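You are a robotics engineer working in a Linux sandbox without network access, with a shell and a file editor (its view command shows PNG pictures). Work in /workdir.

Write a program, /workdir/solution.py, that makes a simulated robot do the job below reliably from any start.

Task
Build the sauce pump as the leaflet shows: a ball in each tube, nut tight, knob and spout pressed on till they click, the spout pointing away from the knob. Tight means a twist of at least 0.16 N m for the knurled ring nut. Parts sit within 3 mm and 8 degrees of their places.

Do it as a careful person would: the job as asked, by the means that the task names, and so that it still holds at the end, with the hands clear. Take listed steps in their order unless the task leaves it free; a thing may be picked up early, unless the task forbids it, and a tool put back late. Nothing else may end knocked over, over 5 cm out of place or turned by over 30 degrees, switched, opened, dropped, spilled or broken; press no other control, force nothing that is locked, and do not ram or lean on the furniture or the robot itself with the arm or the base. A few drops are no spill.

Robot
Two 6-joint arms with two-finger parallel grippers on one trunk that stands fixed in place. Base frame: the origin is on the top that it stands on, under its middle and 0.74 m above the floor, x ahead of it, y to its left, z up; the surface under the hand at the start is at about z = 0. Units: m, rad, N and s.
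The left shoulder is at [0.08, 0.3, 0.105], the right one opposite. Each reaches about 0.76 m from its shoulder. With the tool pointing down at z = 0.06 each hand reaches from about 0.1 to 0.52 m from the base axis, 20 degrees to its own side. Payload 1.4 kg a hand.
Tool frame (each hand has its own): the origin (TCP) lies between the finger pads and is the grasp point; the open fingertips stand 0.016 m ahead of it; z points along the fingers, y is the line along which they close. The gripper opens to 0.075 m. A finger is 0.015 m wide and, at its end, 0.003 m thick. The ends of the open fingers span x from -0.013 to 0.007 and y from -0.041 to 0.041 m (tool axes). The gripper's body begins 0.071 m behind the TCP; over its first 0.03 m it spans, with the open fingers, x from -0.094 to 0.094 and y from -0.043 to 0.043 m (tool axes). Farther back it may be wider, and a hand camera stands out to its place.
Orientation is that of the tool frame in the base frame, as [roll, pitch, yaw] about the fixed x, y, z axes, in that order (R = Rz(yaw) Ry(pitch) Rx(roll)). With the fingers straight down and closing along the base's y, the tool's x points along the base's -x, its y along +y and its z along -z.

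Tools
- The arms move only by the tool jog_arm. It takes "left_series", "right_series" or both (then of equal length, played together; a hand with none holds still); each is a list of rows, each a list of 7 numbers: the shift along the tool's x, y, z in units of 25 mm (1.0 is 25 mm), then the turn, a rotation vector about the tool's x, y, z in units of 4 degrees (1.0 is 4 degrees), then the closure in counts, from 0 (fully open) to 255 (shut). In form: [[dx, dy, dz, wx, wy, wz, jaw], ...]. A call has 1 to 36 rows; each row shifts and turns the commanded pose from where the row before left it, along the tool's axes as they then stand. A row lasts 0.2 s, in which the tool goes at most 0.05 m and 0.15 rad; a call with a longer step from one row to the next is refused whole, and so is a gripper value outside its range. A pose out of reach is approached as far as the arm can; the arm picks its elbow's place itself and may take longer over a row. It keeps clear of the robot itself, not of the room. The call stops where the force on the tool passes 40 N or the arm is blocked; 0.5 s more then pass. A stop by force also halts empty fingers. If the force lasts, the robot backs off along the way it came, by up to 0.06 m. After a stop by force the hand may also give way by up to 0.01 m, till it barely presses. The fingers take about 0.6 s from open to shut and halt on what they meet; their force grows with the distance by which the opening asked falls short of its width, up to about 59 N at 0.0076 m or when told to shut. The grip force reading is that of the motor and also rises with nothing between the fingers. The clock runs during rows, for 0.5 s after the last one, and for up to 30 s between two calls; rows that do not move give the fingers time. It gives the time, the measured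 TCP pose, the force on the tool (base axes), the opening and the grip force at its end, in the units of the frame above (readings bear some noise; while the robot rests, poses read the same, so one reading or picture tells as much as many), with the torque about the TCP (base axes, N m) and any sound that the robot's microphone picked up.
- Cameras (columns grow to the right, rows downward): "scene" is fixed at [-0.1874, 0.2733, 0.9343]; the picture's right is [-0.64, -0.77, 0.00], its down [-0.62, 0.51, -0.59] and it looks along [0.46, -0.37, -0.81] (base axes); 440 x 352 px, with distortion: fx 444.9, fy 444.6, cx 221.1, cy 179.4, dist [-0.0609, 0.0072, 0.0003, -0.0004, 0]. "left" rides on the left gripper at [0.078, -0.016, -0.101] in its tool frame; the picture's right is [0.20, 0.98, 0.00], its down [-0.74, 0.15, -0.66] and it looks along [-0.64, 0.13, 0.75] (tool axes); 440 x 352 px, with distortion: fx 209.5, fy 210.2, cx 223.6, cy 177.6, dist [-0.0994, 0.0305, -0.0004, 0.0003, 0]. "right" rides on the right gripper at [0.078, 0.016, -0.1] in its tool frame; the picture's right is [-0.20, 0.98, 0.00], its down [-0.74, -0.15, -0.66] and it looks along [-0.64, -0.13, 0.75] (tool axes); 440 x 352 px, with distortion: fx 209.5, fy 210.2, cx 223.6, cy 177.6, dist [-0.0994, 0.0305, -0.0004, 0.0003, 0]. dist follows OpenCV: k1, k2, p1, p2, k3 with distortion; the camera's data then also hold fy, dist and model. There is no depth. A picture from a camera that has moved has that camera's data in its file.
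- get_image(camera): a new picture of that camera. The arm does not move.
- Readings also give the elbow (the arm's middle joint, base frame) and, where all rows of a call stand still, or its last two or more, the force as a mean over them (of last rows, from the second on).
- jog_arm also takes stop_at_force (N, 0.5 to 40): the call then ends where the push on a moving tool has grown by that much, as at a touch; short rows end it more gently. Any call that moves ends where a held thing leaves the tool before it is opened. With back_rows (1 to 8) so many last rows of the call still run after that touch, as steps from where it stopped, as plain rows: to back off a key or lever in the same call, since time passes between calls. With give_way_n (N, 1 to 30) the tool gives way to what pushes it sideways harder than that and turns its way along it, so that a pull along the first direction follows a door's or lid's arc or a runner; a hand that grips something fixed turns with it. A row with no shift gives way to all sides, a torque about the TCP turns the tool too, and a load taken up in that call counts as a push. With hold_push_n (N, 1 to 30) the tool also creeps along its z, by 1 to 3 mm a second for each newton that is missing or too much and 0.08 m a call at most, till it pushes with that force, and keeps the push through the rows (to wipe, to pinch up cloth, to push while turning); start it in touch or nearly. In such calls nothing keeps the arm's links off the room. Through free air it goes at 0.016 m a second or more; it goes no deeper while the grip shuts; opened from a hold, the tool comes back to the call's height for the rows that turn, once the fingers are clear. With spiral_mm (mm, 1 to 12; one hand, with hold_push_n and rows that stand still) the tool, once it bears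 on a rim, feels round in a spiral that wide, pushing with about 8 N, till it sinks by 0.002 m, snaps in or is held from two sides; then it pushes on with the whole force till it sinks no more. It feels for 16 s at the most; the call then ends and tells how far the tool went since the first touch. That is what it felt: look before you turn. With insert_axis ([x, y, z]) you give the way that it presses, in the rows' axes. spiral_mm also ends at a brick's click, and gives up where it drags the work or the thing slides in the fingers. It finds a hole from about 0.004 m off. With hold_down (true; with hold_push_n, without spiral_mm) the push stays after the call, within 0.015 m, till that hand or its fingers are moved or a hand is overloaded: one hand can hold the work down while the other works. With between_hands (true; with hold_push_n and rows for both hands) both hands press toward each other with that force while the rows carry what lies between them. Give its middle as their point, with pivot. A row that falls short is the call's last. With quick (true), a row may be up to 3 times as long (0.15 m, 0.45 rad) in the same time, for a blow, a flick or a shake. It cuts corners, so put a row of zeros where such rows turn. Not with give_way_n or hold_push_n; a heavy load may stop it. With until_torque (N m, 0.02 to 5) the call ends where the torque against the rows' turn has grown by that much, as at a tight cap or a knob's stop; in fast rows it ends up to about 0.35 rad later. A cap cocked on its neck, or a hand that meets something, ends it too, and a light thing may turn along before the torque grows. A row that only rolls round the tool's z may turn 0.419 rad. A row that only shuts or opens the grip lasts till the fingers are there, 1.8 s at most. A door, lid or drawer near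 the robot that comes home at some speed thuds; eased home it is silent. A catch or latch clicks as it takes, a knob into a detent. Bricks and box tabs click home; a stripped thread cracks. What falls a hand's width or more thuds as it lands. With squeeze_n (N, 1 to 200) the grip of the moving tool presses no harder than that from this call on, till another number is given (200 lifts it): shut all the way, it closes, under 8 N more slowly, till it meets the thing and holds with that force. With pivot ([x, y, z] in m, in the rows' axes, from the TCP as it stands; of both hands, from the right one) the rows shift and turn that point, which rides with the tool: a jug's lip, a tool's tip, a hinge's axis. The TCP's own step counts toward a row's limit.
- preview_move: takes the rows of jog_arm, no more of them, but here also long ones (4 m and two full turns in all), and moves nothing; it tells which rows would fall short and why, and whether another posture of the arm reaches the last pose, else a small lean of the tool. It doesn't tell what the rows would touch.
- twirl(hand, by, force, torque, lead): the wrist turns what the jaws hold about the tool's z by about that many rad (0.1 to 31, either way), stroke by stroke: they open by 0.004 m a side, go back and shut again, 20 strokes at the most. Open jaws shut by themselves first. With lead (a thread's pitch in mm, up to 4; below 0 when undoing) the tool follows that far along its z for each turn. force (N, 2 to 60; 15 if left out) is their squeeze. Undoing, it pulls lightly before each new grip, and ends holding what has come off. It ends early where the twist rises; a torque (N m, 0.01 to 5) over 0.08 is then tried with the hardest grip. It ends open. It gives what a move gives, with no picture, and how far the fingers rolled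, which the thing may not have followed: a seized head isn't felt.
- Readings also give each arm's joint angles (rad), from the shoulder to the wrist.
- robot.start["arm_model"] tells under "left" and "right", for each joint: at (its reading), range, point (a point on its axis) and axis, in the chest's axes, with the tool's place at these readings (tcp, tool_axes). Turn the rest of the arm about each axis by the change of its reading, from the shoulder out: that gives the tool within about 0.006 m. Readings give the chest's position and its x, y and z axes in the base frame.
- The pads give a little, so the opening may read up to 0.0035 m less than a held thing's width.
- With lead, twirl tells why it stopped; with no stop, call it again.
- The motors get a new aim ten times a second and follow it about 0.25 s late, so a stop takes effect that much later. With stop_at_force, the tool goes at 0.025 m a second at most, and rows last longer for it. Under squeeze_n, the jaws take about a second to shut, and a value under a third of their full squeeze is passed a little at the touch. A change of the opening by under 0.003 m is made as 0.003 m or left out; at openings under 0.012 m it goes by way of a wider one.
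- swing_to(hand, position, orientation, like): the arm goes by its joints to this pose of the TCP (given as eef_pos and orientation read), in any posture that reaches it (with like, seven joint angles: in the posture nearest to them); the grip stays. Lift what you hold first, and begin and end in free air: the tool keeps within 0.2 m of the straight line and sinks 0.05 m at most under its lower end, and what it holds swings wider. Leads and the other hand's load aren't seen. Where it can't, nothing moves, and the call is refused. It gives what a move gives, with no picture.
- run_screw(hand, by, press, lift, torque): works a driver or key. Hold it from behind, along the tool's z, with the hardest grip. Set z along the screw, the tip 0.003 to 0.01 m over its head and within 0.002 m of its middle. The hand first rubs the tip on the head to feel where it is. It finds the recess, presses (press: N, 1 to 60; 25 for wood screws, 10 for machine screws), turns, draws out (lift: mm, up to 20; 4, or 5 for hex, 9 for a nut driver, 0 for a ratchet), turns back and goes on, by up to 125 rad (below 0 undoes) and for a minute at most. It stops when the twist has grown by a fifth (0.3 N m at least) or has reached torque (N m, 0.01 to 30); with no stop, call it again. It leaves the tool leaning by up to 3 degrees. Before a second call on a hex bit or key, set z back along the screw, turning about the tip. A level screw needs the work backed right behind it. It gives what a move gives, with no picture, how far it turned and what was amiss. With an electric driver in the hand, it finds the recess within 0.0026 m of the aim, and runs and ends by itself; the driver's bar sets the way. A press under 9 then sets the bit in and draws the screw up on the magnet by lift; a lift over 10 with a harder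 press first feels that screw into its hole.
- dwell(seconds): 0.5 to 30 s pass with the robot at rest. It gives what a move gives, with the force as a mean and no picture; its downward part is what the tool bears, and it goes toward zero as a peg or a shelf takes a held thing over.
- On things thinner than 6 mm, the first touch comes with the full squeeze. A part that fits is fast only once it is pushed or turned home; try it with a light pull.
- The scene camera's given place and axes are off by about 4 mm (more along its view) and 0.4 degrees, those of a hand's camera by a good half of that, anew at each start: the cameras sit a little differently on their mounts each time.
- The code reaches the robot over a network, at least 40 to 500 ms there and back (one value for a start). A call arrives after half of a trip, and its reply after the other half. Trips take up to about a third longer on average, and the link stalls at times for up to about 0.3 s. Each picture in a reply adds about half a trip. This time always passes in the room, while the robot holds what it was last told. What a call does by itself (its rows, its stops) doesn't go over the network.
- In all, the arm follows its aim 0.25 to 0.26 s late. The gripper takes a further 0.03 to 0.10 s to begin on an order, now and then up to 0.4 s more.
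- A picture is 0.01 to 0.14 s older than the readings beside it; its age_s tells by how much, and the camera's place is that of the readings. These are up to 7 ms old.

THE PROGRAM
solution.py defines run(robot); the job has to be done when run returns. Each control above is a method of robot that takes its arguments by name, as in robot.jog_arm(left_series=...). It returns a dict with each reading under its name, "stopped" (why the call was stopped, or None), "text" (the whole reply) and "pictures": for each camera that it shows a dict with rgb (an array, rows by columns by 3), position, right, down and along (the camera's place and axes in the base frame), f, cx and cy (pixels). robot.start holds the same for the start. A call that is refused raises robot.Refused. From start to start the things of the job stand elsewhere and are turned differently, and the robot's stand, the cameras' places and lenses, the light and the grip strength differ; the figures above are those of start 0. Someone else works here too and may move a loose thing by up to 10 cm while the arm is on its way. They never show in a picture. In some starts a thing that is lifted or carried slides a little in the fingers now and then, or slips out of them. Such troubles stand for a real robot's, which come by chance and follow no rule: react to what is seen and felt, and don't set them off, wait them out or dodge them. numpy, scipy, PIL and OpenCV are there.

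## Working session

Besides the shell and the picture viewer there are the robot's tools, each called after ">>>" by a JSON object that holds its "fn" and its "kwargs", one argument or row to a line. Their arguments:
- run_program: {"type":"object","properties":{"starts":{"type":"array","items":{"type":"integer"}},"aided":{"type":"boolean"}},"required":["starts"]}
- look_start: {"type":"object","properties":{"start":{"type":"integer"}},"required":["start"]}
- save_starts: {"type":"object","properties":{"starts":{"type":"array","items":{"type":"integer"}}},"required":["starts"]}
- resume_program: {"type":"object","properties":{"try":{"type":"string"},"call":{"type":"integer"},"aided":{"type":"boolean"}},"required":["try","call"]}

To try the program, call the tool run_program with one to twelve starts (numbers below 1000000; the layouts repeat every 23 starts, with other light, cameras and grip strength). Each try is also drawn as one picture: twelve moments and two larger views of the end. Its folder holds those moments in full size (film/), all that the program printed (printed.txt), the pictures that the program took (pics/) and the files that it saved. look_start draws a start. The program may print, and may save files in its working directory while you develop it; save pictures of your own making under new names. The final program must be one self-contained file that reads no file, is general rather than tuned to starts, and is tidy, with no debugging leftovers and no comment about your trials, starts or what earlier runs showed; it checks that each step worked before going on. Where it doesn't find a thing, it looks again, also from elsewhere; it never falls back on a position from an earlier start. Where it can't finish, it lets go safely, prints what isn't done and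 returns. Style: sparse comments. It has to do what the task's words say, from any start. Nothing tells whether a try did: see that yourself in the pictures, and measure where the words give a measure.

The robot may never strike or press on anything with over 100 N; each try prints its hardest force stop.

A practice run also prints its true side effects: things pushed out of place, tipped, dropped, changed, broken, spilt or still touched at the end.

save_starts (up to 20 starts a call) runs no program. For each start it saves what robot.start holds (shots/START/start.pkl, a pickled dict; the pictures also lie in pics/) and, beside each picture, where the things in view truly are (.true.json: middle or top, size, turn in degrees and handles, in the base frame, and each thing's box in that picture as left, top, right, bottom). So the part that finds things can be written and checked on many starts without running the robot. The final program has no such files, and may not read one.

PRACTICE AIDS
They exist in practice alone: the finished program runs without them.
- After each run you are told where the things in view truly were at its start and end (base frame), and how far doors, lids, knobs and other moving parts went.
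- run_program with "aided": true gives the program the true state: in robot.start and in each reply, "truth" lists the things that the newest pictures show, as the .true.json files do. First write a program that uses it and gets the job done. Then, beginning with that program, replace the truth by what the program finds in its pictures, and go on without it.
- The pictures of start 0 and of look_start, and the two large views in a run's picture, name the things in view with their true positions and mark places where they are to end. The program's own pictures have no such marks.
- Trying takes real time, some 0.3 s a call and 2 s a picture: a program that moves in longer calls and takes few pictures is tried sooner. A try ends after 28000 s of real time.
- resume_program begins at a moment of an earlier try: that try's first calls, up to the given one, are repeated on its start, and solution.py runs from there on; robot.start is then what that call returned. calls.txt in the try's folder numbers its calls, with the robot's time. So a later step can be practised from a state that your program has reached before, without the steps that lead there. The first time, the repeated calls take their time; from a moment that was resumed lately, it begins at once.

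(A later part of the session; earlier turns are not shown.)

```bash
cd /workdir; wc -l src/*; cat src/85_hands.py
```

```text
   118 src/10_geometry.py
   101 src/20_shapes.py
   133 src/30_parts.py
   265 src/40_arm.py
   268 src/50_view.py
   204 src/60_belief.py
   157 src/70_room.py
   397 src/80_find.py
   446 src/85_hands.py
   323 src/90_job.py
  2412 total
# ---------------------------------------------------------------- handling things

TIPS = np.array([[0.006, 0, 0.016], [-0.009, 0, 0.016], [-0.02, 0, 0]])
FLANKS = np.array([[-0.096, 0, -0.054], [0.097, 0, -0.09]])  # the ends of the fingers' webs, and the camera
HOVER = 0.05
HOPS = np.array([(0, 0), (0, 0), (2.2, 0), (-2.2, 0), (0, 2), (0, -2), (4.2, 0), (-4.2, 0)]) / 1000
WIGGLES = [(0.0015, 0, 0, 2), (0.0025, 0, 0.1, 3), (0.001, 0.07, 0, 4), (0.003, 0.1, 0.1, 4)]  # radius, tilt, twist, push
TIGHT = 0.36  # N m at the wrist; well over what is asked, since the reading is rough


class Seat:
    """Where a part is to go: poses in the frame of a base thing, each with a cost.

    It comes down from `clear` above them and meets a close fit at `entry`, round the top of `guide` if there is one.
    """

    def __init__(self, base, T, entry, clear=None, cost=0.0, guide=None, tolerance=0.0008):
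        self.tolerance, self.aside = tolerance, np.zeros(2)
        self.base, self.T, self.entry, self.clear, self.guide = base, T, entry, clear or entry, guide
        self.cost = cost + np.zeros(len(T))

    def poses(self):
        return self.T if self.base is None else self.base.T @ self.T


class Grasps:
    """Ways to grip a kind: the tool's poses in its frame, the holds and the costs."""

    def __init__(self, T, holds, cost):
        self.T, self.holds, self.cost = T, holds, cost
        self.widths, self.weak = np.array([hold.width for hold in holds]), np.array([hold.weak for hold in holds], bool)

    @classmethod
    def lying(cls, kind, T, ground):
        """The grasps of a thing at T; ground gives the height of what is under given points."""
        rows = []
        for hold in kind.holds:
            frame = T @ hold.frame
            level = np.arctan2(-frame[2, 1], -frame[2, 0]) if abs(frame[2, 2]) < 0.97 and not hold.flat else 0.0
            a = grid(level + all_round(2 if hold.flat else 24), np.radians(np.arange(-150, 151, 5 if hold.flat else 7.5)))
            G = about(2, a[:, 0]) @ about(1, np.pi + a[:, 1]) @ shift(0.002)
            W = frame @ G
            down = np.maximum(-W[:, 2, 2], 0.1)
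            tips = put(W, np.vstack([TIPS + [0, y * (hold.width / 2 + 0.003), 0] for y in (-1, 1)]))
            depth = np.maximum((ground(tips).max(1) + 0.001 - put(W, TIPS)[..., 2].min(1)) / down, hold.deepest)
            depth = np.maximum(depth, (-hold.below - put(G, TIPS)[..., 2].min(1)) / np.maximum(-G[:, 2, 2], 0.3))
            swing = (np.cross(put(T, kind.shape.middle) - frame[:3, 3], UP) * W[:, :3, 1]).sum(1)
            cost = hold.cost + 1.5 * (1 - down) + 4 * abs(W[:, 2, 1]) + 150 * kind.mass * abs(swing) + (depth / 0.012) ** 4
            flanks = put(W @ shift(z=-depth), FLANKS)[..., 2].min(1) - 0.045 * abs(W[:, 2, 1])
            good = (down > 0.45) & (abs(W[:, 2, 1]) < 0.55) & (depth < 0.0135) & (flanks > 0.004)
            rows.append(((hold.frame @ G @ shift(z=-depth))[good], np.full(good.sum(), hold), cost[good]))
        return cls(*(np.concatenate(part) for part in zip(*rows)))


def strain(arm, poses, least=0.05):
    """A cost for the arm's taking all of these poses of the tool, and its joint readings at them."""
    q = np.array([arm.solve(T, exact=False) for T in poses])
    room, fold = leeway(q).min(0), (q[0, ..., 4] - np.pi / 2) ** 2
    cost = 0.06 / np.maximum(room, 0.01) + 0.5 * (fold + fold ** 2) + 0.4 * q[0, ..., 1].clip(0) ** 2
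    cost = cost + 3 * np.maximum(poses[0][..., 2, :3] @ arm.mount[:3, 2] + 0.4, 0)  # a level view tells little
    for mishap in arm.mishaps:
        cost = cost + 1.5 * np.exp(-(size(q[1] - mishap) / 0.5) ** 2)
    return np.where(room > least, cost, np.inf), q


def over(T, height):
    return shift(z=height) @ T


class Planner(Scout):
    """Chooses the arm, the grasp and the place."""

    def pick_costs(self, arm, thing, T, grasps, check=True):
        """The cost of each grasp of the thing if it lay at T, and the opening that it leaves room for."""
        W = T[..., None, :, :] @ grasps.T
        cost, q = strain(arm, [W, W @ shift(z=-HOVER), over(W, 0.03)])
        cost, opening = cost + grasps.cost, np.zeros(cost.shape)
        if check:
            clearance, best = self.obstacles(arm, {thing: T}, parked=True), np.full(len(cost), np.inf)
            for spare in (0.02, 0.012, 0.007):
                i = np.flatnonzero(np.isfinite(cost) & (best > 0.3))
                if len(i):
                    exact, wide = arm.solve(W[i]), grasps.widths[i] + spare
                    room = np.minimum(clearance(exact, wide, tips=0.008), clearance((exact + q[1, i]) / 2, wide, tips=0.008))
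                    tight = np.where(room > 0.001, 0.004 / np.maximum(room, 1e-4) - 0.4, np.inf)
                    opening[i], best[i] = np.where(tight < best[i], wide, opening[i]), np.minimum(best[i], tight)
            cost = cost + best
        return cost, opening

    def seat_costs(self, arm, thing, seat, grasps, least=0.06):
        """The cost of each pose of a seat with each grasp, and a function that adds to it for want of room."""
        W = seat.poses()[:, None] @ grasps.T
        cost, q = strain(arm, [W, over(W, seat.clear + 0.012)], least)
        cost = cost + seat.cost[:, None] + 1.5 * (1 + W[..., 2, 2]) + np.where(grasps.weak & (seat.base is not None), np.inf, 0)
        clearance = self.obstacles(arm, {thing: None}, parked=True)

        def checked(m, g):
            room = clearance(arm.solve(over(W[m, g], 0.003)), grasps.widths[g] + 0.008, tips=0.008)
            room = np.minimum(room, clearance(q[1, m, g], grasps.widths[g]))
            return np.where(room > 0, cost[m, g] + 0.002 / np.maximum(room, 0.001), np.inf)

        return cost, checked

    def best_place(self, arm, thing, seat, grasps, extra, least=0.06):
        """The cheapest pair of a seat's pose and a grasp that leaves the hand clear: cost and both indices."""
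        cost, checked = self.seat_costs(arm, thing, seat, grasps, least)
        total, best = cost + extra, (np.inf, 0, 0)
        order = np.argsort(total.ravel())[:min(np.isfinite(total).sum(), 1500)]
        for first in range(0, len(order), 60):
            m, g = np.unravel_index(order[first:first + 60], total.shape)
            if total[m[0], g[0]] > best[0] - 0.1:
                break
            value = checked(m, g) + extra[g]
            best = min(best, (value.min(), m[value.argmin()], g[value.argmin()]))
        return best

    def rests_for(self, thing):
        """The rests in which a thing can be set down: the one that it had, and else standing."""
        kind, T = thing.kind, thing.T if thing.hand is None else thing.lay
        if not kind.lathed:
            T = kind.rests[(kind.rests[:, 2, :3] @ T[2, :3]).argmax()]
        rests = [T] if kind is SPOUT else [np.eye(4)] + [T] * bool(T[2, 2] < 0.6)
        return [shift(*-put(T, kind.shape.middle)[:2], -put(T, kind.corners)[:, 2].min()) @ T for T in rests]

    def spare_places(self, thing, T):
        """Free places on the table for a thing in the rest T."""
        spots = RANDOM.uniform([0.16, -0.55, 0], [0.5, 0.4, 0], (900, 3))
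        M = pose(spots) @ about(2, RANDOM.uniform(0, 2 * np.pi, len(spots))) @ T
        taken = cKDTree(np.vstack([put(t.where(), t.kind.points)[:, :2] for t in self.things if t is not thing]
                                  + [circle(0.1, 0, x, y)[:, :2] for x, y in ((0, 0), (0.06, 0.3), (0.06, -0.3))]))
        P = put(M, thing.kind.corners)
        room = taken.query(P[..., :2], distance_upper_bound=0.07)[0].clip(0, 0.07).min(1)
        room = np.minimum(room, taken.query(spots[:, :2])[0] - 0.7 * size(P - spots[:, None])[..., :2].min(1))
        good = np.flatnonzero((room > 0.02) & self.on_table(P).all(1) & (self.before_wall(spots) > 0.22))[:150]
        return Seat(None, M[good], 0, 0.02, 0.03 / room[good], tolerance=0.002)

    def seating(self, arm, thing, seat, grasps):
        """For each grasp, about the least that it costs to take the thing into its seat."""
        cost, checked = self.seat_costs(arm, thing, seat, grasps)
        least = np.full(len(grasps.T), np.inf)
        for m in np.argsort(cost, 0)[:8]:
            g = np.flatnonzero(cost[m, np.arange(len(m))] < least - 0.5)
            if len(g):
                least[g] = np.minimum(least[g], checked(m[g], g))
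        return least

    def plan(self, thing, seat):
        """The next leg of the cheapest way into the seat: arm, grasp, hold, opening, seat and the index of its pose."""
        arms = [arm for arm in self.arms if arm.usable]
        if thing.hand is None:
            grasps, least = Grasps.lying(thing.kind, thing.T, self.ground), 0.06
            picks = {arm: self.pick_costs(arm, thing, thing.T, grasps) for arm in arms}
        else:
            grasps, least = Grasps(inv(thing.T)[None], [thing.hold], 0), 0.015
            picks = {thing.hand: (np.zeros(1), np.zeros(1))}

        def leg(to):
            places = [(*self.best_place(arm, thing, to, grasps, cost, least), arm) for arm, (cost, _) in picks.items()]
            cost, m, g, arm = min(places, key=lambda place: place[0])
            return cost, arm, grasps.T[g], grasps.holds[g], picks[arm][1][g], to, m

        options = [leg(seat)]
        for rest in self.rests_for(thing) if options[0][0] > (6 if thing.hand is None else 20) else []:
            spare, again = self.spare_places(thing, rest), Grasps.lying(thing.kind, rest, lambda P: 0 * P[..., 2])
            ends, own, tried = {arm: self.seating(arm, thing, seat, again) for arm in arms}, spare.cost + 0.5, set()

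            def onward(T, check):
                costs = [self.pick_costs(arm, thing, T, again, check)[0] + end for arm, end in ends.items()]
                return np.min(costs, (0, -1), initial=40)

            spare.cost = own + onward(spare.T, False)
            for _ in range(6):
                option = leg(spare)
                if option[-1] in tried or not np.isfinite(option[0]):
                    break
                tried.add(option[-1])
                spare.cost[option[-1]] = own[option[-1]] + onward(spare.T[option[-1]], True) - 0.5
            options.append(leg(spare))
        best = min(options, key=lambda option: option[0])
        if not np.isfinite(best[0]):
            raise Trouble(f"no hand can take the {thing.kind.name} to its place")
        return best[1:]

    def round_grip(self, thing, stand, turns):
        """The best arm, and its tool's poses in the frame stand, to grip an upright thing and turn it through these angles."""
        hold, options = thing.kind.turning, []
        a = grid(all_round(2 if hold.flat else 48), np.radians(np.arange(-60, 61, 3 if hold.flat else 6)))
        G = about(2, turns) @ (hold.frame @ about(2, a[:, 0]) @ about(1, np.pi + a[:, 1]) @ shift(0.002))[:, None]
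        W, wide = stand @ G, hold.width + 0.02
        for arm in (each for each in self.arms if each.usable):
            with_it, without = (self.obstacles(arm, moved, parked=True) for moved in ({}, {thing: None}))
            cost, q = strain(arm, [W, W @ shift(z=-0.025)])
            smooth = (abs(np.diff(q[0], axis=1)) < 0.5).all((1, 2))
            cost = np.where(smooth, cost.mean(1) + 3 * abs(a[:, 1]), np.inf)
            i = np.argsort(cost)[:min(np.isfinite(cost).sum(), 400)]
            if len(i):
                near = np.minimum(*(with_it(arm.solve(T), wide) for T in (W[i, 0], W[i, 0] @ shift(z=-0.025))))
                for k, room in list(zip(i[near > 0.002], near[near > 0.002]))[:60]:
                    room = min(room, without(arm.solve(W[k]), wide).min())
                    if room > 0.002:
                        options.append((cost[k] + 0.008 / room, arm, G[k]))
        return min(options, key=lambda option: option[0], default=(0, None, None))[1:]


class Hands(Planner):
    """Picks things up and puts them into their seats."""

    def __init__(self, robot):
        super().__init__(robot)
        self.intent = None  # the arm and the posture that the latest move to some work was meant for

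    def sight(self, arm, thing):
        """Makes sure that a thing is where it is thought to be, give or take a little."""
        there, view, turns = self.look(arm, thing), self.views[-1], thing.kind is not BALL
        if thing.hand is not None:
            spans = [0.004, 0, 0.004, 0.03 * turns, 0.15 * turns, 0.05 * turns]
            return self.refit(view, [thing], spans, thing.contact, 0.13, 0.011) or there
        if thing in self.built:
            return self.follow_pump() or there
        if self.refit(view, [thing], resting(0.005, 0.1 * (not thing.kind.lathed))):
            thing.missed_in, there = None, True
        return there

    def follow_pump(self):
        """Tells whether the newest view shows that the crock has been pushed, and keeps up with it."""
        pushed = self.refit(self.views[-1], self.pump(), [0.007, 0.007, 0, 0, 0, 0.12], margin=0.05)
        if pushed:
            self.built[0].missed_in = None
        return pushed

    def unsettle(self):
        """Allows for the crock having been pushed a little, with all that is in it."""
        self.loosen(self.pump(), [0.001, 0.001, 0, 0, 0, 0.015])
        for thing in self.pump()[1:]:
            self.loosen([thing], [0.0004, 0.0004, 0.0002, 0.004, 0.004, 0.006 * (not thing.kind.lathed)])

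    def watch(self, place):
        """Stops the work if a thing is missing that may now be in the way at this place."""
        for thing in self.things:
            if thing.missed_in and size((thing.T[:3, 3] - place)[:2]) < 0.25:
                raise Trouble(f"the {thing.kind.name} has moved")

    def go_to(self, arm, T):
        self.park(self.other(arm))
        self.intent = arm, arm.solve(T)
        self.travel(arm, self.intent[1])

    def come_over(self, arm, thing, T, opening):
        arm.jaw, planned = 255 * (1 - opening / OPEN), thing.T
        self.go_to(arm, T)
        if not self.sight(arm, thing) and thing not in self.built:
            thing.miss(self.views[-1])
        self.watch(planned[:3, 3])
        if size(gap(planned, thing.T)[:3]) > 0.008:
            raise Trouble(f"the {thing.kind.name} is not quite where it was")

    def pick(self, arm, thing, G, hold, opening):
        self.come_over(arm, thing, thing.T @ G @ shift(z=-HOVER), opening)
        if self.obstacles(arm)(arm.solve(thing.T @ G)[None], opening, tips=0.008)[0] < -0.002:
            raise Trouble(f"there is no room to grip the {thing.kind.name}")
        self.touch_up(arm, thing, lambda: thing.T @ G @ shift(z=-0.022), 0.002)
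        self.touch_up(arm, thing, lambda: thing.T @ G, 0.0013)
        posts = np.vstack([put(t.T, t.kind.points) for t in self.built]) - thing.T[:3, 3]
        self.grip(arm, thing, G, hold)
        for board in self.all_of(BOARD):
            self.loosen([board], np.multiply(resting(0.001, 0.006), size(board.T[:3, 3] - thing.lay[:3, 3]) < 0.17))
        arm.trail = []
        arm.drive(arm.line(over(arm.frames(arm.goal)[3], posts[size(posts[:, :2]) < 0.015, 2].max(initial=0.02) + 0.01), 0.008))
        arm.trail = []
        self.check_hold(arm)

    def touch_up(self, arm, thing, goal, tolerance):
        """Goes to a pose near the thing, till a look from there agrees."""
        for _ in range(3):
            arm.reach(goal(), tolerance)
            if thing.hand is None:
                self.look(arm, thing)
                thing.missed_in = None
            else:
                self.check_hold(arm)
            self.watch(arm.tool()[:3, 3])
            if size(gap(arm.tool(), goal())[:3]) < 1.4 * tolerance:
                break

    def grip(self, arm, thing, G, hold):
        tool = arm.tool()
        arm.set_jaw(0, thing.kind.squeeze)
        if abs(arm.width - hold.width + 0.0015) > 0.004:
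            self.release(arm, hold.width + 0.02)
            thing.missed_in = self.views[-1]
            raise Trouble(f"the fingers missed the {thing.kind.name}")
        meant = inv(G) @ hold.frame
        T = nudge(meant, gap(meant, inv(tool) @ thing.T @ hold.frame) * [1, 0, 1, 0, 1, 0]) @ inv(hold.frame)
        thing.lay, thing.hand, thing.hold, thing.contact, arm.held = thing.T, arm, hold, meant[:3, 3], thing
        droop = 0.01 + 0.3 * thing.kind.mass * (thing not in self.built)
        spans = [0.0012, 0.0003, 0.0012] + [0 if thing.kind is BALL else turn for turn in (droop, droop + 0.02, droop)]
        self.reset(thing, T, spans, thing.contact)

    def has_hold(self, arm):
        return arm.width > max(arm.held.hold.width - 0.007, 0.0006)

    def check_hold(self, arm):
        if not self.has_hold(arm):
            raise Trouble(f"the {arm.held.kind.name} has slipped out")
        self.sight(arm, arm.held)

    def release(self, arm, opening):
        thing = arm.held
        if thing is not None:
            T, thing.hand, arm.held = thing.where(), None, None
            self.reset(thing, T, np.repeat([0.002, 0.03 * (thing.kind is not BALL)], 3))
            arm.bias = arm.bias / 2
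        arm.set_jaw(opening)

    def withdraw(self, arm, far=HOVER):
        """Backs the open hand off along its fingers, as far as the arm can."""
        start = arm.frames(arm.goal)[3]
        path = arm.solve(start @ shift(z=-np.arange(0.01, far + 0.005, 0.01)))
        path = path[np.cumprod(leeway(path) > 0) > 0]
        if len(path):
            arm.drive(path)
        arm.trail = []

    def aligned(self, arm, seat, index, height):
        """The tool's pose that has the held thing so high over its seat."""
        thing, T = arm.held, seat.poses()[index]
        if seat.guide is not None:
            top = put(seat.guide.T, 2 * seat.guide.kind.shape.middle)
            T = shift(*(top - T[:3, 3])[:2] * np.clip(height / seat.entry, 0, 1)) @ T
        return shift(*seat.aside, height) @ T @ inv(thing.T)

    def lower(self, arm, seat, index):
        """Brings the held thing over its seat, feels it into the fit and lets it down."""
        seat.aside = np.zeros(2)
        self.go_to(arm, self.aligned(arm, seat, index, seat.clear + 0.012))
        for k, hop in enumerate(HOPS):
            self.check_hold(arm)
            planned = seat.poses()[index]
            if seat.base is not None and self.follow_pump() and size(gap(planned, seat.poses()[index])[:3]) > 0.012:
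                raise Trouble("the crock is not quite where it was")
            self.watch(planned[:3, 3])
            if k == 0 and seat.clear > seat.entry + 0.01:
                self.touch_up(arm, arm.held, lambda: self.aligned(arm, seat, index, seat.clear + 0.006), 0.002)
            seat.aside = about(2, yaw(arm.tool()))[:2, :2] @ hop
            self.touch_up(arm, arm.held, lambda: self.aligned(arm, seat, index, seat.entry + 0.005), seat.tolerance)
            if self.sink(arm, seat, index, max(seat.entry - 0.007, 0), 0.003) and self.sink(arm, seat, index, 0, 0.006):
                return
            arm.drive(arm.line(self.aligned(arm, seat, index, seat.entry + 0.008), 0.005), shake=1.0)
            self.unsettle()
        raise Trouble(f"the {arm.held.kind.name} does not go in")

    def height(self, arm, seat, index):
        return arm.held.where()[2, 3] - seat.poses()[index][2, 3]

    def sink(self, arm, seat, index, to, slack):
        """Lets the held thing down to a height over its seat, and wiggles it where it catches."""
        for wiggle in WIGGLES + [None]:
            left = self.height(arm, seat, index)
            while left > to + 0.001:
                heights = np.linspace(left, max(to, left - 0.016), 7)[1:]
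                arm.drive(arm.solve(np.array([self.aligned(arm, seat, index, h) for h in heights])), shake=1.5)
                left = self.height(arm, seat, index)
                if heights[-1] == to or left > heights[-1] + 0.007:
                    break
            if left < to + slack or (not seat.entry and left < 0.006):
                return True
            if wiggle and seat.entry:
                self.wiggle(arm, self.aligned(arm, seat, index, left - 0.001), *wiggle)
        return False

    def wiggle(self, arm, T, radius, tilt, twist, push):
        """Circles, rocks and twists the held thing about its foot under a light push, till it drops."""
        foot, height = shift(*put(T @ arm.held.T, 0.006 * UP)), arm.held.where()[2, 3]
        a, swell = np.linspace(0, 3 * np.pi, 18), np.sin(np.linspace(0.3, np.pi, 18)) ** 0.5
        ring, small = swell * [np.cos(a), np.sin(a)], min((0.06 / arm.held.kind.shape.radius) ** 2, 1)
        x = np.c_[radius * ring.T, 0 * a, small * tilt * ring.T, small * twist * swell * np.sin(a * 4 / 3)]
        path = arm.solve(nudge(foot, x) @ inv(foot) @ T)
        for part in np.array_split(path[leeway(path) > -0.03], 2):
            if len(part) and arm.held.where()[2, 3] > height - 0.007:
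                arm.drive(part, arm.effort(part, -push * UP, arm.held.T[:3, 3]), shake=1.5)

    def bring(self, thing, seat):
        """Takes a thing to its seat, by way of the table if it needs another grip, and keeps hold of it there."""
        for _ in range(8):
            arm, G, hold, opening, to, index = self.plan(thing, seat)
            if thing.hand is None:
                self.pick(arm, thing, G, hold, opening)
                continue
            self.lower(arm, to, index)
            if to is seat:
                return arm, index
            self.leave(arm)
            self.watch(thing.T[:3, 3])
        raise Trouble(f"the {thing.kind.name} does not come into a good grip")

    def put_down(self, arm):
        thing = arm.held
        spare, grasp = self.spare_places(thing, self.rests_for(thing)[-1]), Grasps(inv(thing.T)[None], [thing.hold], 0)
        cost, index, _ = self.best_place(arm, thing, spare, grasp, np.zeros(1), 0.015)
        if not np.isfinite(cost):
            raise Trouble(f"there is no room for the {thing.kind.name}")
        self.lower(arm, spare, index)
        self.leave(arm)

    def leave(self, arm):
        """Lets go of a thing that has been set on the table."""
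        thing = arm.held
        self.release(arm, thing.hold.width + 0.02)
        self.withdraw(arm)
        self.rest(thing, thing.T, 0.003)
        if not self.sight(arm, thing):
            thing.miss(self.views[-1])

    def swivel(self, arm, angle):
        """Turns the held thing about its upright axis."""
        axis, turns = shift(*arm.held.where()[:3, 3]), np.linspace(0, angle, int(abs(angle) / 0.07) + 2)[1:]
        path = arm.solve(axis @ about(2, turns) @ inv(axis) @ arm.frames(arm.goal)[3])
        if (leeway(path) < -0.02).any():
            raise Trouble(f"the {arm.name} arm does not reach")
        arm.drive(path, shake=1.0)

    def stroke(self, arm, path, twist):
        """Turns along the path, pressing lightly, till the twist is high. Tells whether it was, and how far it got."""
        lead, done, width = arm.effort(path, -5 * UP, np.zeros(3)), 0, arm.width
        while done < len(path) - 1 and twist <= TIGHT and arm.width > width - 0.002:
            part = slice(done + 1, done + (2 if twist > 0.18 else 4))
            arm.drive(path[part], lead[part])
            done += len(path[part])
            twist = STIFFNESS[5] * (-arm.side * (arm.aim - lead[done] - arm.q)[5] - FRICTION[5])
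        arm.drive(arm.q)
        return twist > TIGHT, done

    def clicked(self):
        return any(sound in arm.heard for arm in self.arms for sound in ("snap", "click"))

    def press(self, arm):
        """Pushes the held thing straight down, ever harder, till it clicks."""
        start, point, force = arm.frames(arm.goal)[3], arm.held.T[:3, 3], 0
        while force < 38 and not self.clicked():
            force += 3
            path = arm.solve(over(start, np.full(4, put(arm.tool(), point)[2] - put(start, point)[2])))
            arm.drive(path, arm.effort(path, -force * UP, point), shake=1.0)
        path = np.linspace(arm.goal, arm.solve(over(start, -0.002)), 6)
        arm.drive(path, arm.effort(path, np.outer(np.linspace(-force, 0, 6), UP), point))
```

```bash
cd /workdir; cat src/90_job.py
```

```text
# ---------------------------------------------------------------- the job

ANY_WAY = about(2, all_round(24))
# Where the parts' feet come to rest, above that of the body.
BALL_SEAT, SPRING_SEAT, PLUNGER_SEAT, LID_SEAT = 0.016, 0.032, 0.082, CROCK_TOP - CROCK_FLOOR
NUT_START, NUT_SEAT, COLLAR_SEAT, KNOB_SEAT, SPOUT_SEAT = 0.123, 0.114, 0.138, 0.186, 0.113
ROD_TOP = PLUNGER_SEAT + 0.115


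class Job(Hands):
    def one(self, kind):
        return self.all_of(kind)[0]

    def loose(self, kind):
        """The one of a kind that is in a hand, or else any that is not built in yet."""
        return max((t for t in self.all_of(kind) if t not in self.built), key=lambda t: t.hand is not None)

    def recover(self, failures):
        """Gets the hands out of whatever they are in, and finds what is missing."""
        for arm in self.arms:
            thing = arm.held
            lost = thing is not None and not self.has_hold(arm)
            if lost:
                place = thing.where()[:3, 3]
                thing.hand = arm.held = None
                self.reset(thing, shift(*place[:2], -1), resting(0))
            if arm.usable:
                with contextlib.suppress(Trouble):
                    arm.retrace()
            if lost:
                arm.jaw = 0.0
                self.look(arm)
                thing.missed_in = self.views[-1]
        for thing in sorted(self.things, key=lambda t: (t.kind is not CROCK) + RANDOM.random()):
            if thing.missed_in:
                with contextlib.suppress(Trouble if thing.kind is BOARD else ()):
                    self.refind(thing)
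                thing.missed_in = None
        for arm in self.arms:
            if arm.held is not None and failures:
                self.park(arm)
                self.check_hold(arm)
                if failures % 3 == 0:
                    self.put_down(arm)

    def refind(self, thing):
        since = thing.missed_in
        with contextlib.suppress(Trouble):
            if thing.T[2, 3] > -0.5 and self.look_over(thing, thing.T):
                return thing.blind_spots.append(since.T[:3, 3])
        riders, before = self.built[1:] if thing.kind is CROCK else [], thing.T
        self.things = [t for t in self.things if t not in riders]
        try:
            self.locate(thing, since, (thing.T[:3, 3], 0.13))
        finally:
            self.things += riders
        if thing.kind is CROCK:
            thing.T = thing.T @ about(2, np.pi * (before[:3, 0] @ thing.T[:3, 0] < 0))
            for rider in riders:
                self.reset(rider, thing.T @ inv(before) @ rider.T, resting(0.003, 0.03 * (not rider.kind.lathed)))

    def fit_in(self, thing, seat, spare):
        arm, index = self.bring(thing, seat)
        self.release(arm, thing.hold.width + spare)
        self.withdraw(arm)
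        self.unsettle()
        return arm, index

    def build_in(self, thing, seat, drop=0.001, spare=0.012):
        """Puts a thing into its seat, where it is to sink by drop once it is let go, and sees that it has."""
        arm, index = self.fit_in(thing, seat, spare)
        turn = 0.05 * (not thing.kind.lathed)

        def place():
            return over(seat.poses()[index], -drop)

        self.reset(thing, place(), [0.0015, 0.0015, 0.001, 0.01, 0.01, turn])
        self.built.append(thing)
        try:
            verdicts = [self.sight(arm, thing)]
            while not verdicts[-1] and len(verdicts) < 3:
                verdicts.append(self.look_over(thing, place()))
        finally:
            self.built.remove(thing)
        middle = put(thing.T, thing.kind.shape.middle)
        verdicts.append(self.refit(self.views[-1], [thing], [0.002, 0.002, 0.006, 0.08, 0.08, 3 * turn], middle))
        if not any(verdicts) and False in verdicts[:-1]:
            thing.missed_in = self.views[-1]
        off = gap(place(), thing.T)
        if thing.missed_in or abs(off[2]) > 0.004 or size(off[:2]) > 0.004 or lean(thing.T) > 0.1:
            raise Trouble(f"the {thing.kind.name} is not in its place")
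        self.built.append(thing)

    def on_body(self, x, z, entry, turns=ANY_WAY, **options):
        """A seat at x and z of the body, whose fit begins at the height entry."""
        return Seat(self.one(BODY), shift(x, 0, z) @ turns, entry - z, **options)

    def body(self):
        crock = self.one(CROCK)
        self.built[:] = [crock]
        T = shift(z=CROCK_FLOOR) @ about(2, np.array([0, np.pi]))
        outward = (crock.T @ T)[:, :2, 0] @ unit(crock.T[:2, 3] - [0.06, -0.3])
        self.build_in(self.one(BODY), Seat(crock, T, 0.025, LID_SEAT, 0.5 * (1 - outward), tolerance=0.0012), 0)

    def peer(self, x):
        """Looks straight down into the tube at x of the body. Returns the view, unless something is in the way."""
        mouth, options = put(self.one(BODY).T, np.array([x, 0, TUBE_TOP])), []
        for arm in (each for each in self.arms if each.usable):
            cameras = self.outlooks(arm, mouth[None], 0.15, 0.2, 20000)[1]
            cameras[:, :3, 3] = mouth + np.outer(RANDOM.uniform(0.12, 0.2, len(cameras)), UP)
            uv = arm.first_view.lens(put(inv(cameras), mouth))
            cameras = cameras[(abs(uv - [220, 85]) < [150, 50]).all(1)]
            q = arm.solve(cameras @ inv(arm.eye()))
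            q = q[leeway(q) > 0.05]
            q = q[np.argsort(size((q - arm.q) * SWEEP) + RANDOM.uniform(0, 0.05, len(q)))]
            i = self.first_clear(arm, q, 0.015)
            if i is not None:
                options.append((size((q[i] - arm.q) * SWEEP) + arm.parked, arm, q[i]))
        if options:
            _, arm, q = min(options, key=lambda option: option[0])
            self.park(self.other(arm))
            self.travel(arm, q, settle=True)
            self.sight(arm, self.one(BODY))
            view, eye = self.views[-1], put(inv(self.one(BODY).T), self.views[-1].T[:3, 3])
            if size(eye[:2] - [x, 0]) < 0.008 and view.sees(view.project(mouth + circle(0.012, 0))).all():
                return view

    def tube_holds(self, kind, x):
        """The floor of a tube is far brighter than its wall, till a ball or the spring's coils hide it."""
        big, verdicts = x == BIG_TUBE, []
        for _ in range(4):
            with contextlib.suppress(Trouble):
                view = self.peer(x)
                if view is None:
                    continue

                def brightness(radii, heights, percentile=50):
                    P = np.vstack([circle(r, z, x * 1000) for r, z in grid(radii, heights)]) / 1000
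                    return np.percentile(pick(view.rgb, view.project(put(self.one(BODY).T, P))).mean(1), percentile)

                floor = brightness([1, 2.5, 4], [16]) if kind is BALL else brightness([11, 12], [70, 80], 75)
                verdicts.append(floor / brightness([14.8 if big else 7.8], [90, 100, 110]) < (4.0 if big else 2.5))
                if verdicts[-1] or len(verdicts) == 2:
                    break
        return any(verdicts) or not verdicts

    def drop_in(self, kind, x, z):
        thing = self.loose(kind)
        self.fit_in(thing, self.on_body(x, z, TUBE_TOP, tolerance=0.0013), 0.008)
        self.reset(thing, over(thing.T, -1), resting(0))
        if not self.tube_holds(kind, x):
            thing.missed_in = self.views[-1]
            raise Trouble(f"the {kind.name} is not in its tube")
        self.things.remove(thing)

    def first_ball(self):
        self.drop_in(BALL, BIG_TUBE, TUBE_TOP)

    def second_ball(self):
        self.drop_in(BALL, SMALL_TUBE, TUBE_TOP)

    def spring(self):
        self.drop_in(SPRING, BIG_TUBE, TUBE_TOP - 0.025)

    def plunger(self):
        self.build_in(self.one(PLUNGER), self.on_body(BIG_TUBE, PLUNGER_SEAT + 0.006, TUBE_TOP), 0.006)

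    def lid(self):
        self.build_in(self.one(LID), self.on_body(0, LID_SEAT + 0.001, TUBE_TOP, np.eye(4)[None], clear=ROD_TOP - LID_SEAT))

    def nut(self):
        z = NUT_START + 0.004
        seat = self.on_body(BIG_TUBE, z, ROD_TOP - 0.014, clear=ROD_TOP - z, guide=self.one(PLUNGER))
        self.build_in(self.one(NUT), seat, 0.004)

    def tighten(self):
        nut, body = self.one(NUT), self.one(BODY)

        def stand():
            return shift(*put(body.T, np.array([BIG_TUBE, 0, TUBE_TOP]))[:2], nut.T[2, 3])

        for span in (90, 45):
            arm, G = self.round_grip(nut, stand(), -np.radians(np.arange(0, span + 1, 7.5)))
            if arm:
                break
        else:
            raise Trouble("no hand can turn the nut")
        self.come_over(arm, nut, stand() @ G[0] @ shift(z=-0.025), 0.068)
        firm = 0
        for _ in range(1800 // span):
            self.touch_up(arm, nut, lambda: stand() @ G[0], 0.0015)
            try:
                arm.set_jaw(0, 30)
                if abs(arm.width - 0.046) > 0.004:
                    raise Trouble("the fingers missed the nut")
                tight, done = self.stroke(arm, arm.solve(stand() @ G), 0.2 * firm)
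            finally:
                arm.trail = []
                arm.set_jaw(0.068)
                self.unsettle()
                self.loosen([nut], [0, 0, 0.001, 0, 0, 0])
            firm = firm + 1 if tight else 0
            if firm == 2:
                break
            arm.drive(arm.solve(stand() @ G[done::-2]))
        self.withdraw(arm)
        self.sight(arm, nut)
        if firm < 2 or nut.T[2, 3] - body.T[2, 3] > (NUT_START + NUT_SEAT) / 2:
            raise Trouble("the nut does not come down tight")

    def collar(self):
        z = COLLAR_SEAT + 0.013 * sum(t.kind is COLLAR for t in self.built)
        self.build_in(self.loose(COLLAR), self.on_body(BIG_TUBE, z + 0.003, ROD_TOP, guide=self.one(PLUNGER)), 0.003, 0.01)

    def hush(self):
        for arm in self.arms:
            arm.heard = ""

    def knob(self):
        self.hush()
        self.build_in(self.one(KNOB), self.on_body(BIG_TUBE, KNOB_SEAT + 0.001, ROD_TOP, guide=self.one(PLUNGER)))

    def spout(self):
        self.hush()
        turns = np.radians(np.arange(-130, 131, 10))
        seat = self.on_body(SMALL_TUBE, SPOUT_SEAT + 0.001, TUBE_TOP, about(2, turns), cost=0.3 * abs(turns))
        self.build_in(self.one(SPOUT), seat, spare=0.01)

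    def inspect(self, thing):
        """Sees from above which way a thing points that may have swung round on its post."""
        for turn in (0.2, 0.3, 0.6, 1.5):
            self.loosen([thing], [0, 0, 0.001, 0, 0, turn])
            if self.look_over(thing, thing.T) or self.observe(self.views[-1], [thing], 5).get(thing):
                if self.P[(self.slots[thing][5],) * 2] < 0.03 ** 2:
                    return
        raise Trouble(f"the {thing.kind.name} is not to be seen in its place")

    def push_home(self, thing):
        """Turns a thing that sits loosely on its post to the way the body points, if it has a way, and presses it on."""
        hold, has_way = thing.kind.turning, not thing.kind.lathed

        def lack():
            return has_way * float(yaw(inv(thing.where()) @ self.one(BODY).T))

        def stand():
            return shift(*thing.T[:3, 3]) @ about(2, has_way * yaw(thing.T))

        for _ in range(8):
            if has_way:
                self.inspect(thing)
            if self.clicked():
                if abs(lack()) > np.radians(8):
                    raise Spoilt(f"the {thing.kind.name} has clicked on askew")
                return
            for part in (1, 0.6, 0.3):
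                arm, G = self.round_grip(thing, stand(), np.linspace(0, part * lack(), int(abs(part * lack()) / 0.15) + 2))
                if arm:
                    break
            else:
                raise Trouble(f"no hand can grip the {thing.kind.name} in its place")
            self.come_over(arm, thing, stand() @ G[0] @ shift(z=-0.025), hold.width + 0.02)
            self.touch_up(arm, thing, lambda: stand() @ G[0], 0.0015)
            try:
                self.grip(arm, thing, inv(thing.T) @ stand() @ G[0], hold)
                for _ in range(3 if part == 1 else 1):
                    if abs(lack()) > 0.025:
                        self.swivel(arm, part * lack())
                        self.unsettle()
                        self.look(arm)
                        self.follow_pump()
                if abs(lack()) < 0.06:
                    self.press(arm)
            finally:
                self.release(arm, hold.width + 0.02)
                self.withdraw(arm)
                self.unsettle()
        raise Trouble(f"the {thing.kind.name} does not click on as it should")

    def clear_hands(self):
        for arm in self.arms:
            if arm.held is not None:
                self.put_down(arm)
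            self.park(arm)

    def steps(self):
        return [("finding the parts", self.survey), ("body in the crock", self.body),
                ("ball in the big tube", self.first_ball), ("ball in the small tube", self.second_ball),
                ("spring", self.spring), ("plunger", self.plunger), ("lid", self.lid), ("nut on", self.nut),
                ("nut tight", self.tighten), ("first collar", self.collar), ("second collar", self.collar),
                ("knob on", self.knob), ("knob clicked", lambda: self.push_home(self.one(KNOB))),
                ("spout on", self.spout), ("spout turned and clicked", lambda: self.push_home(self.one(SPOUT))),
                ("hands clear", self.clear_hands)]

    def attempt(self, step, times=12):
        """Tries a step till it works, shunning postures that have failed. Returns what went wrong if it never does."""
        for arm in self.arms:
            arm.mishaps = []
        for failures in range(times):
            self.intent = None
            try:
                self.recover(failures)
                return step()
            except Spoilt as error:
                return error
            except Exception as error:
                trouble = error
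                if self.intent:
                    self.intent[0].mishaps.append(self.intent[1])
        return trouble


def run(robot):
    job = Job(robot)
    steps = job.steps()
    for k, (_, step) in enumerate(steps):
        trouble = job.attempt(step)
        if trouble:
            print(f"Stopped: {trouble}. Not done: {', '.join(name for name, _ in steps[k:-1]) or 'hands clear'}.")
            for thing in job.things:
                thing.missed_in = None
            job.attempt(job.clear_hands, 3)
            return
    print("The pump is built.")
```

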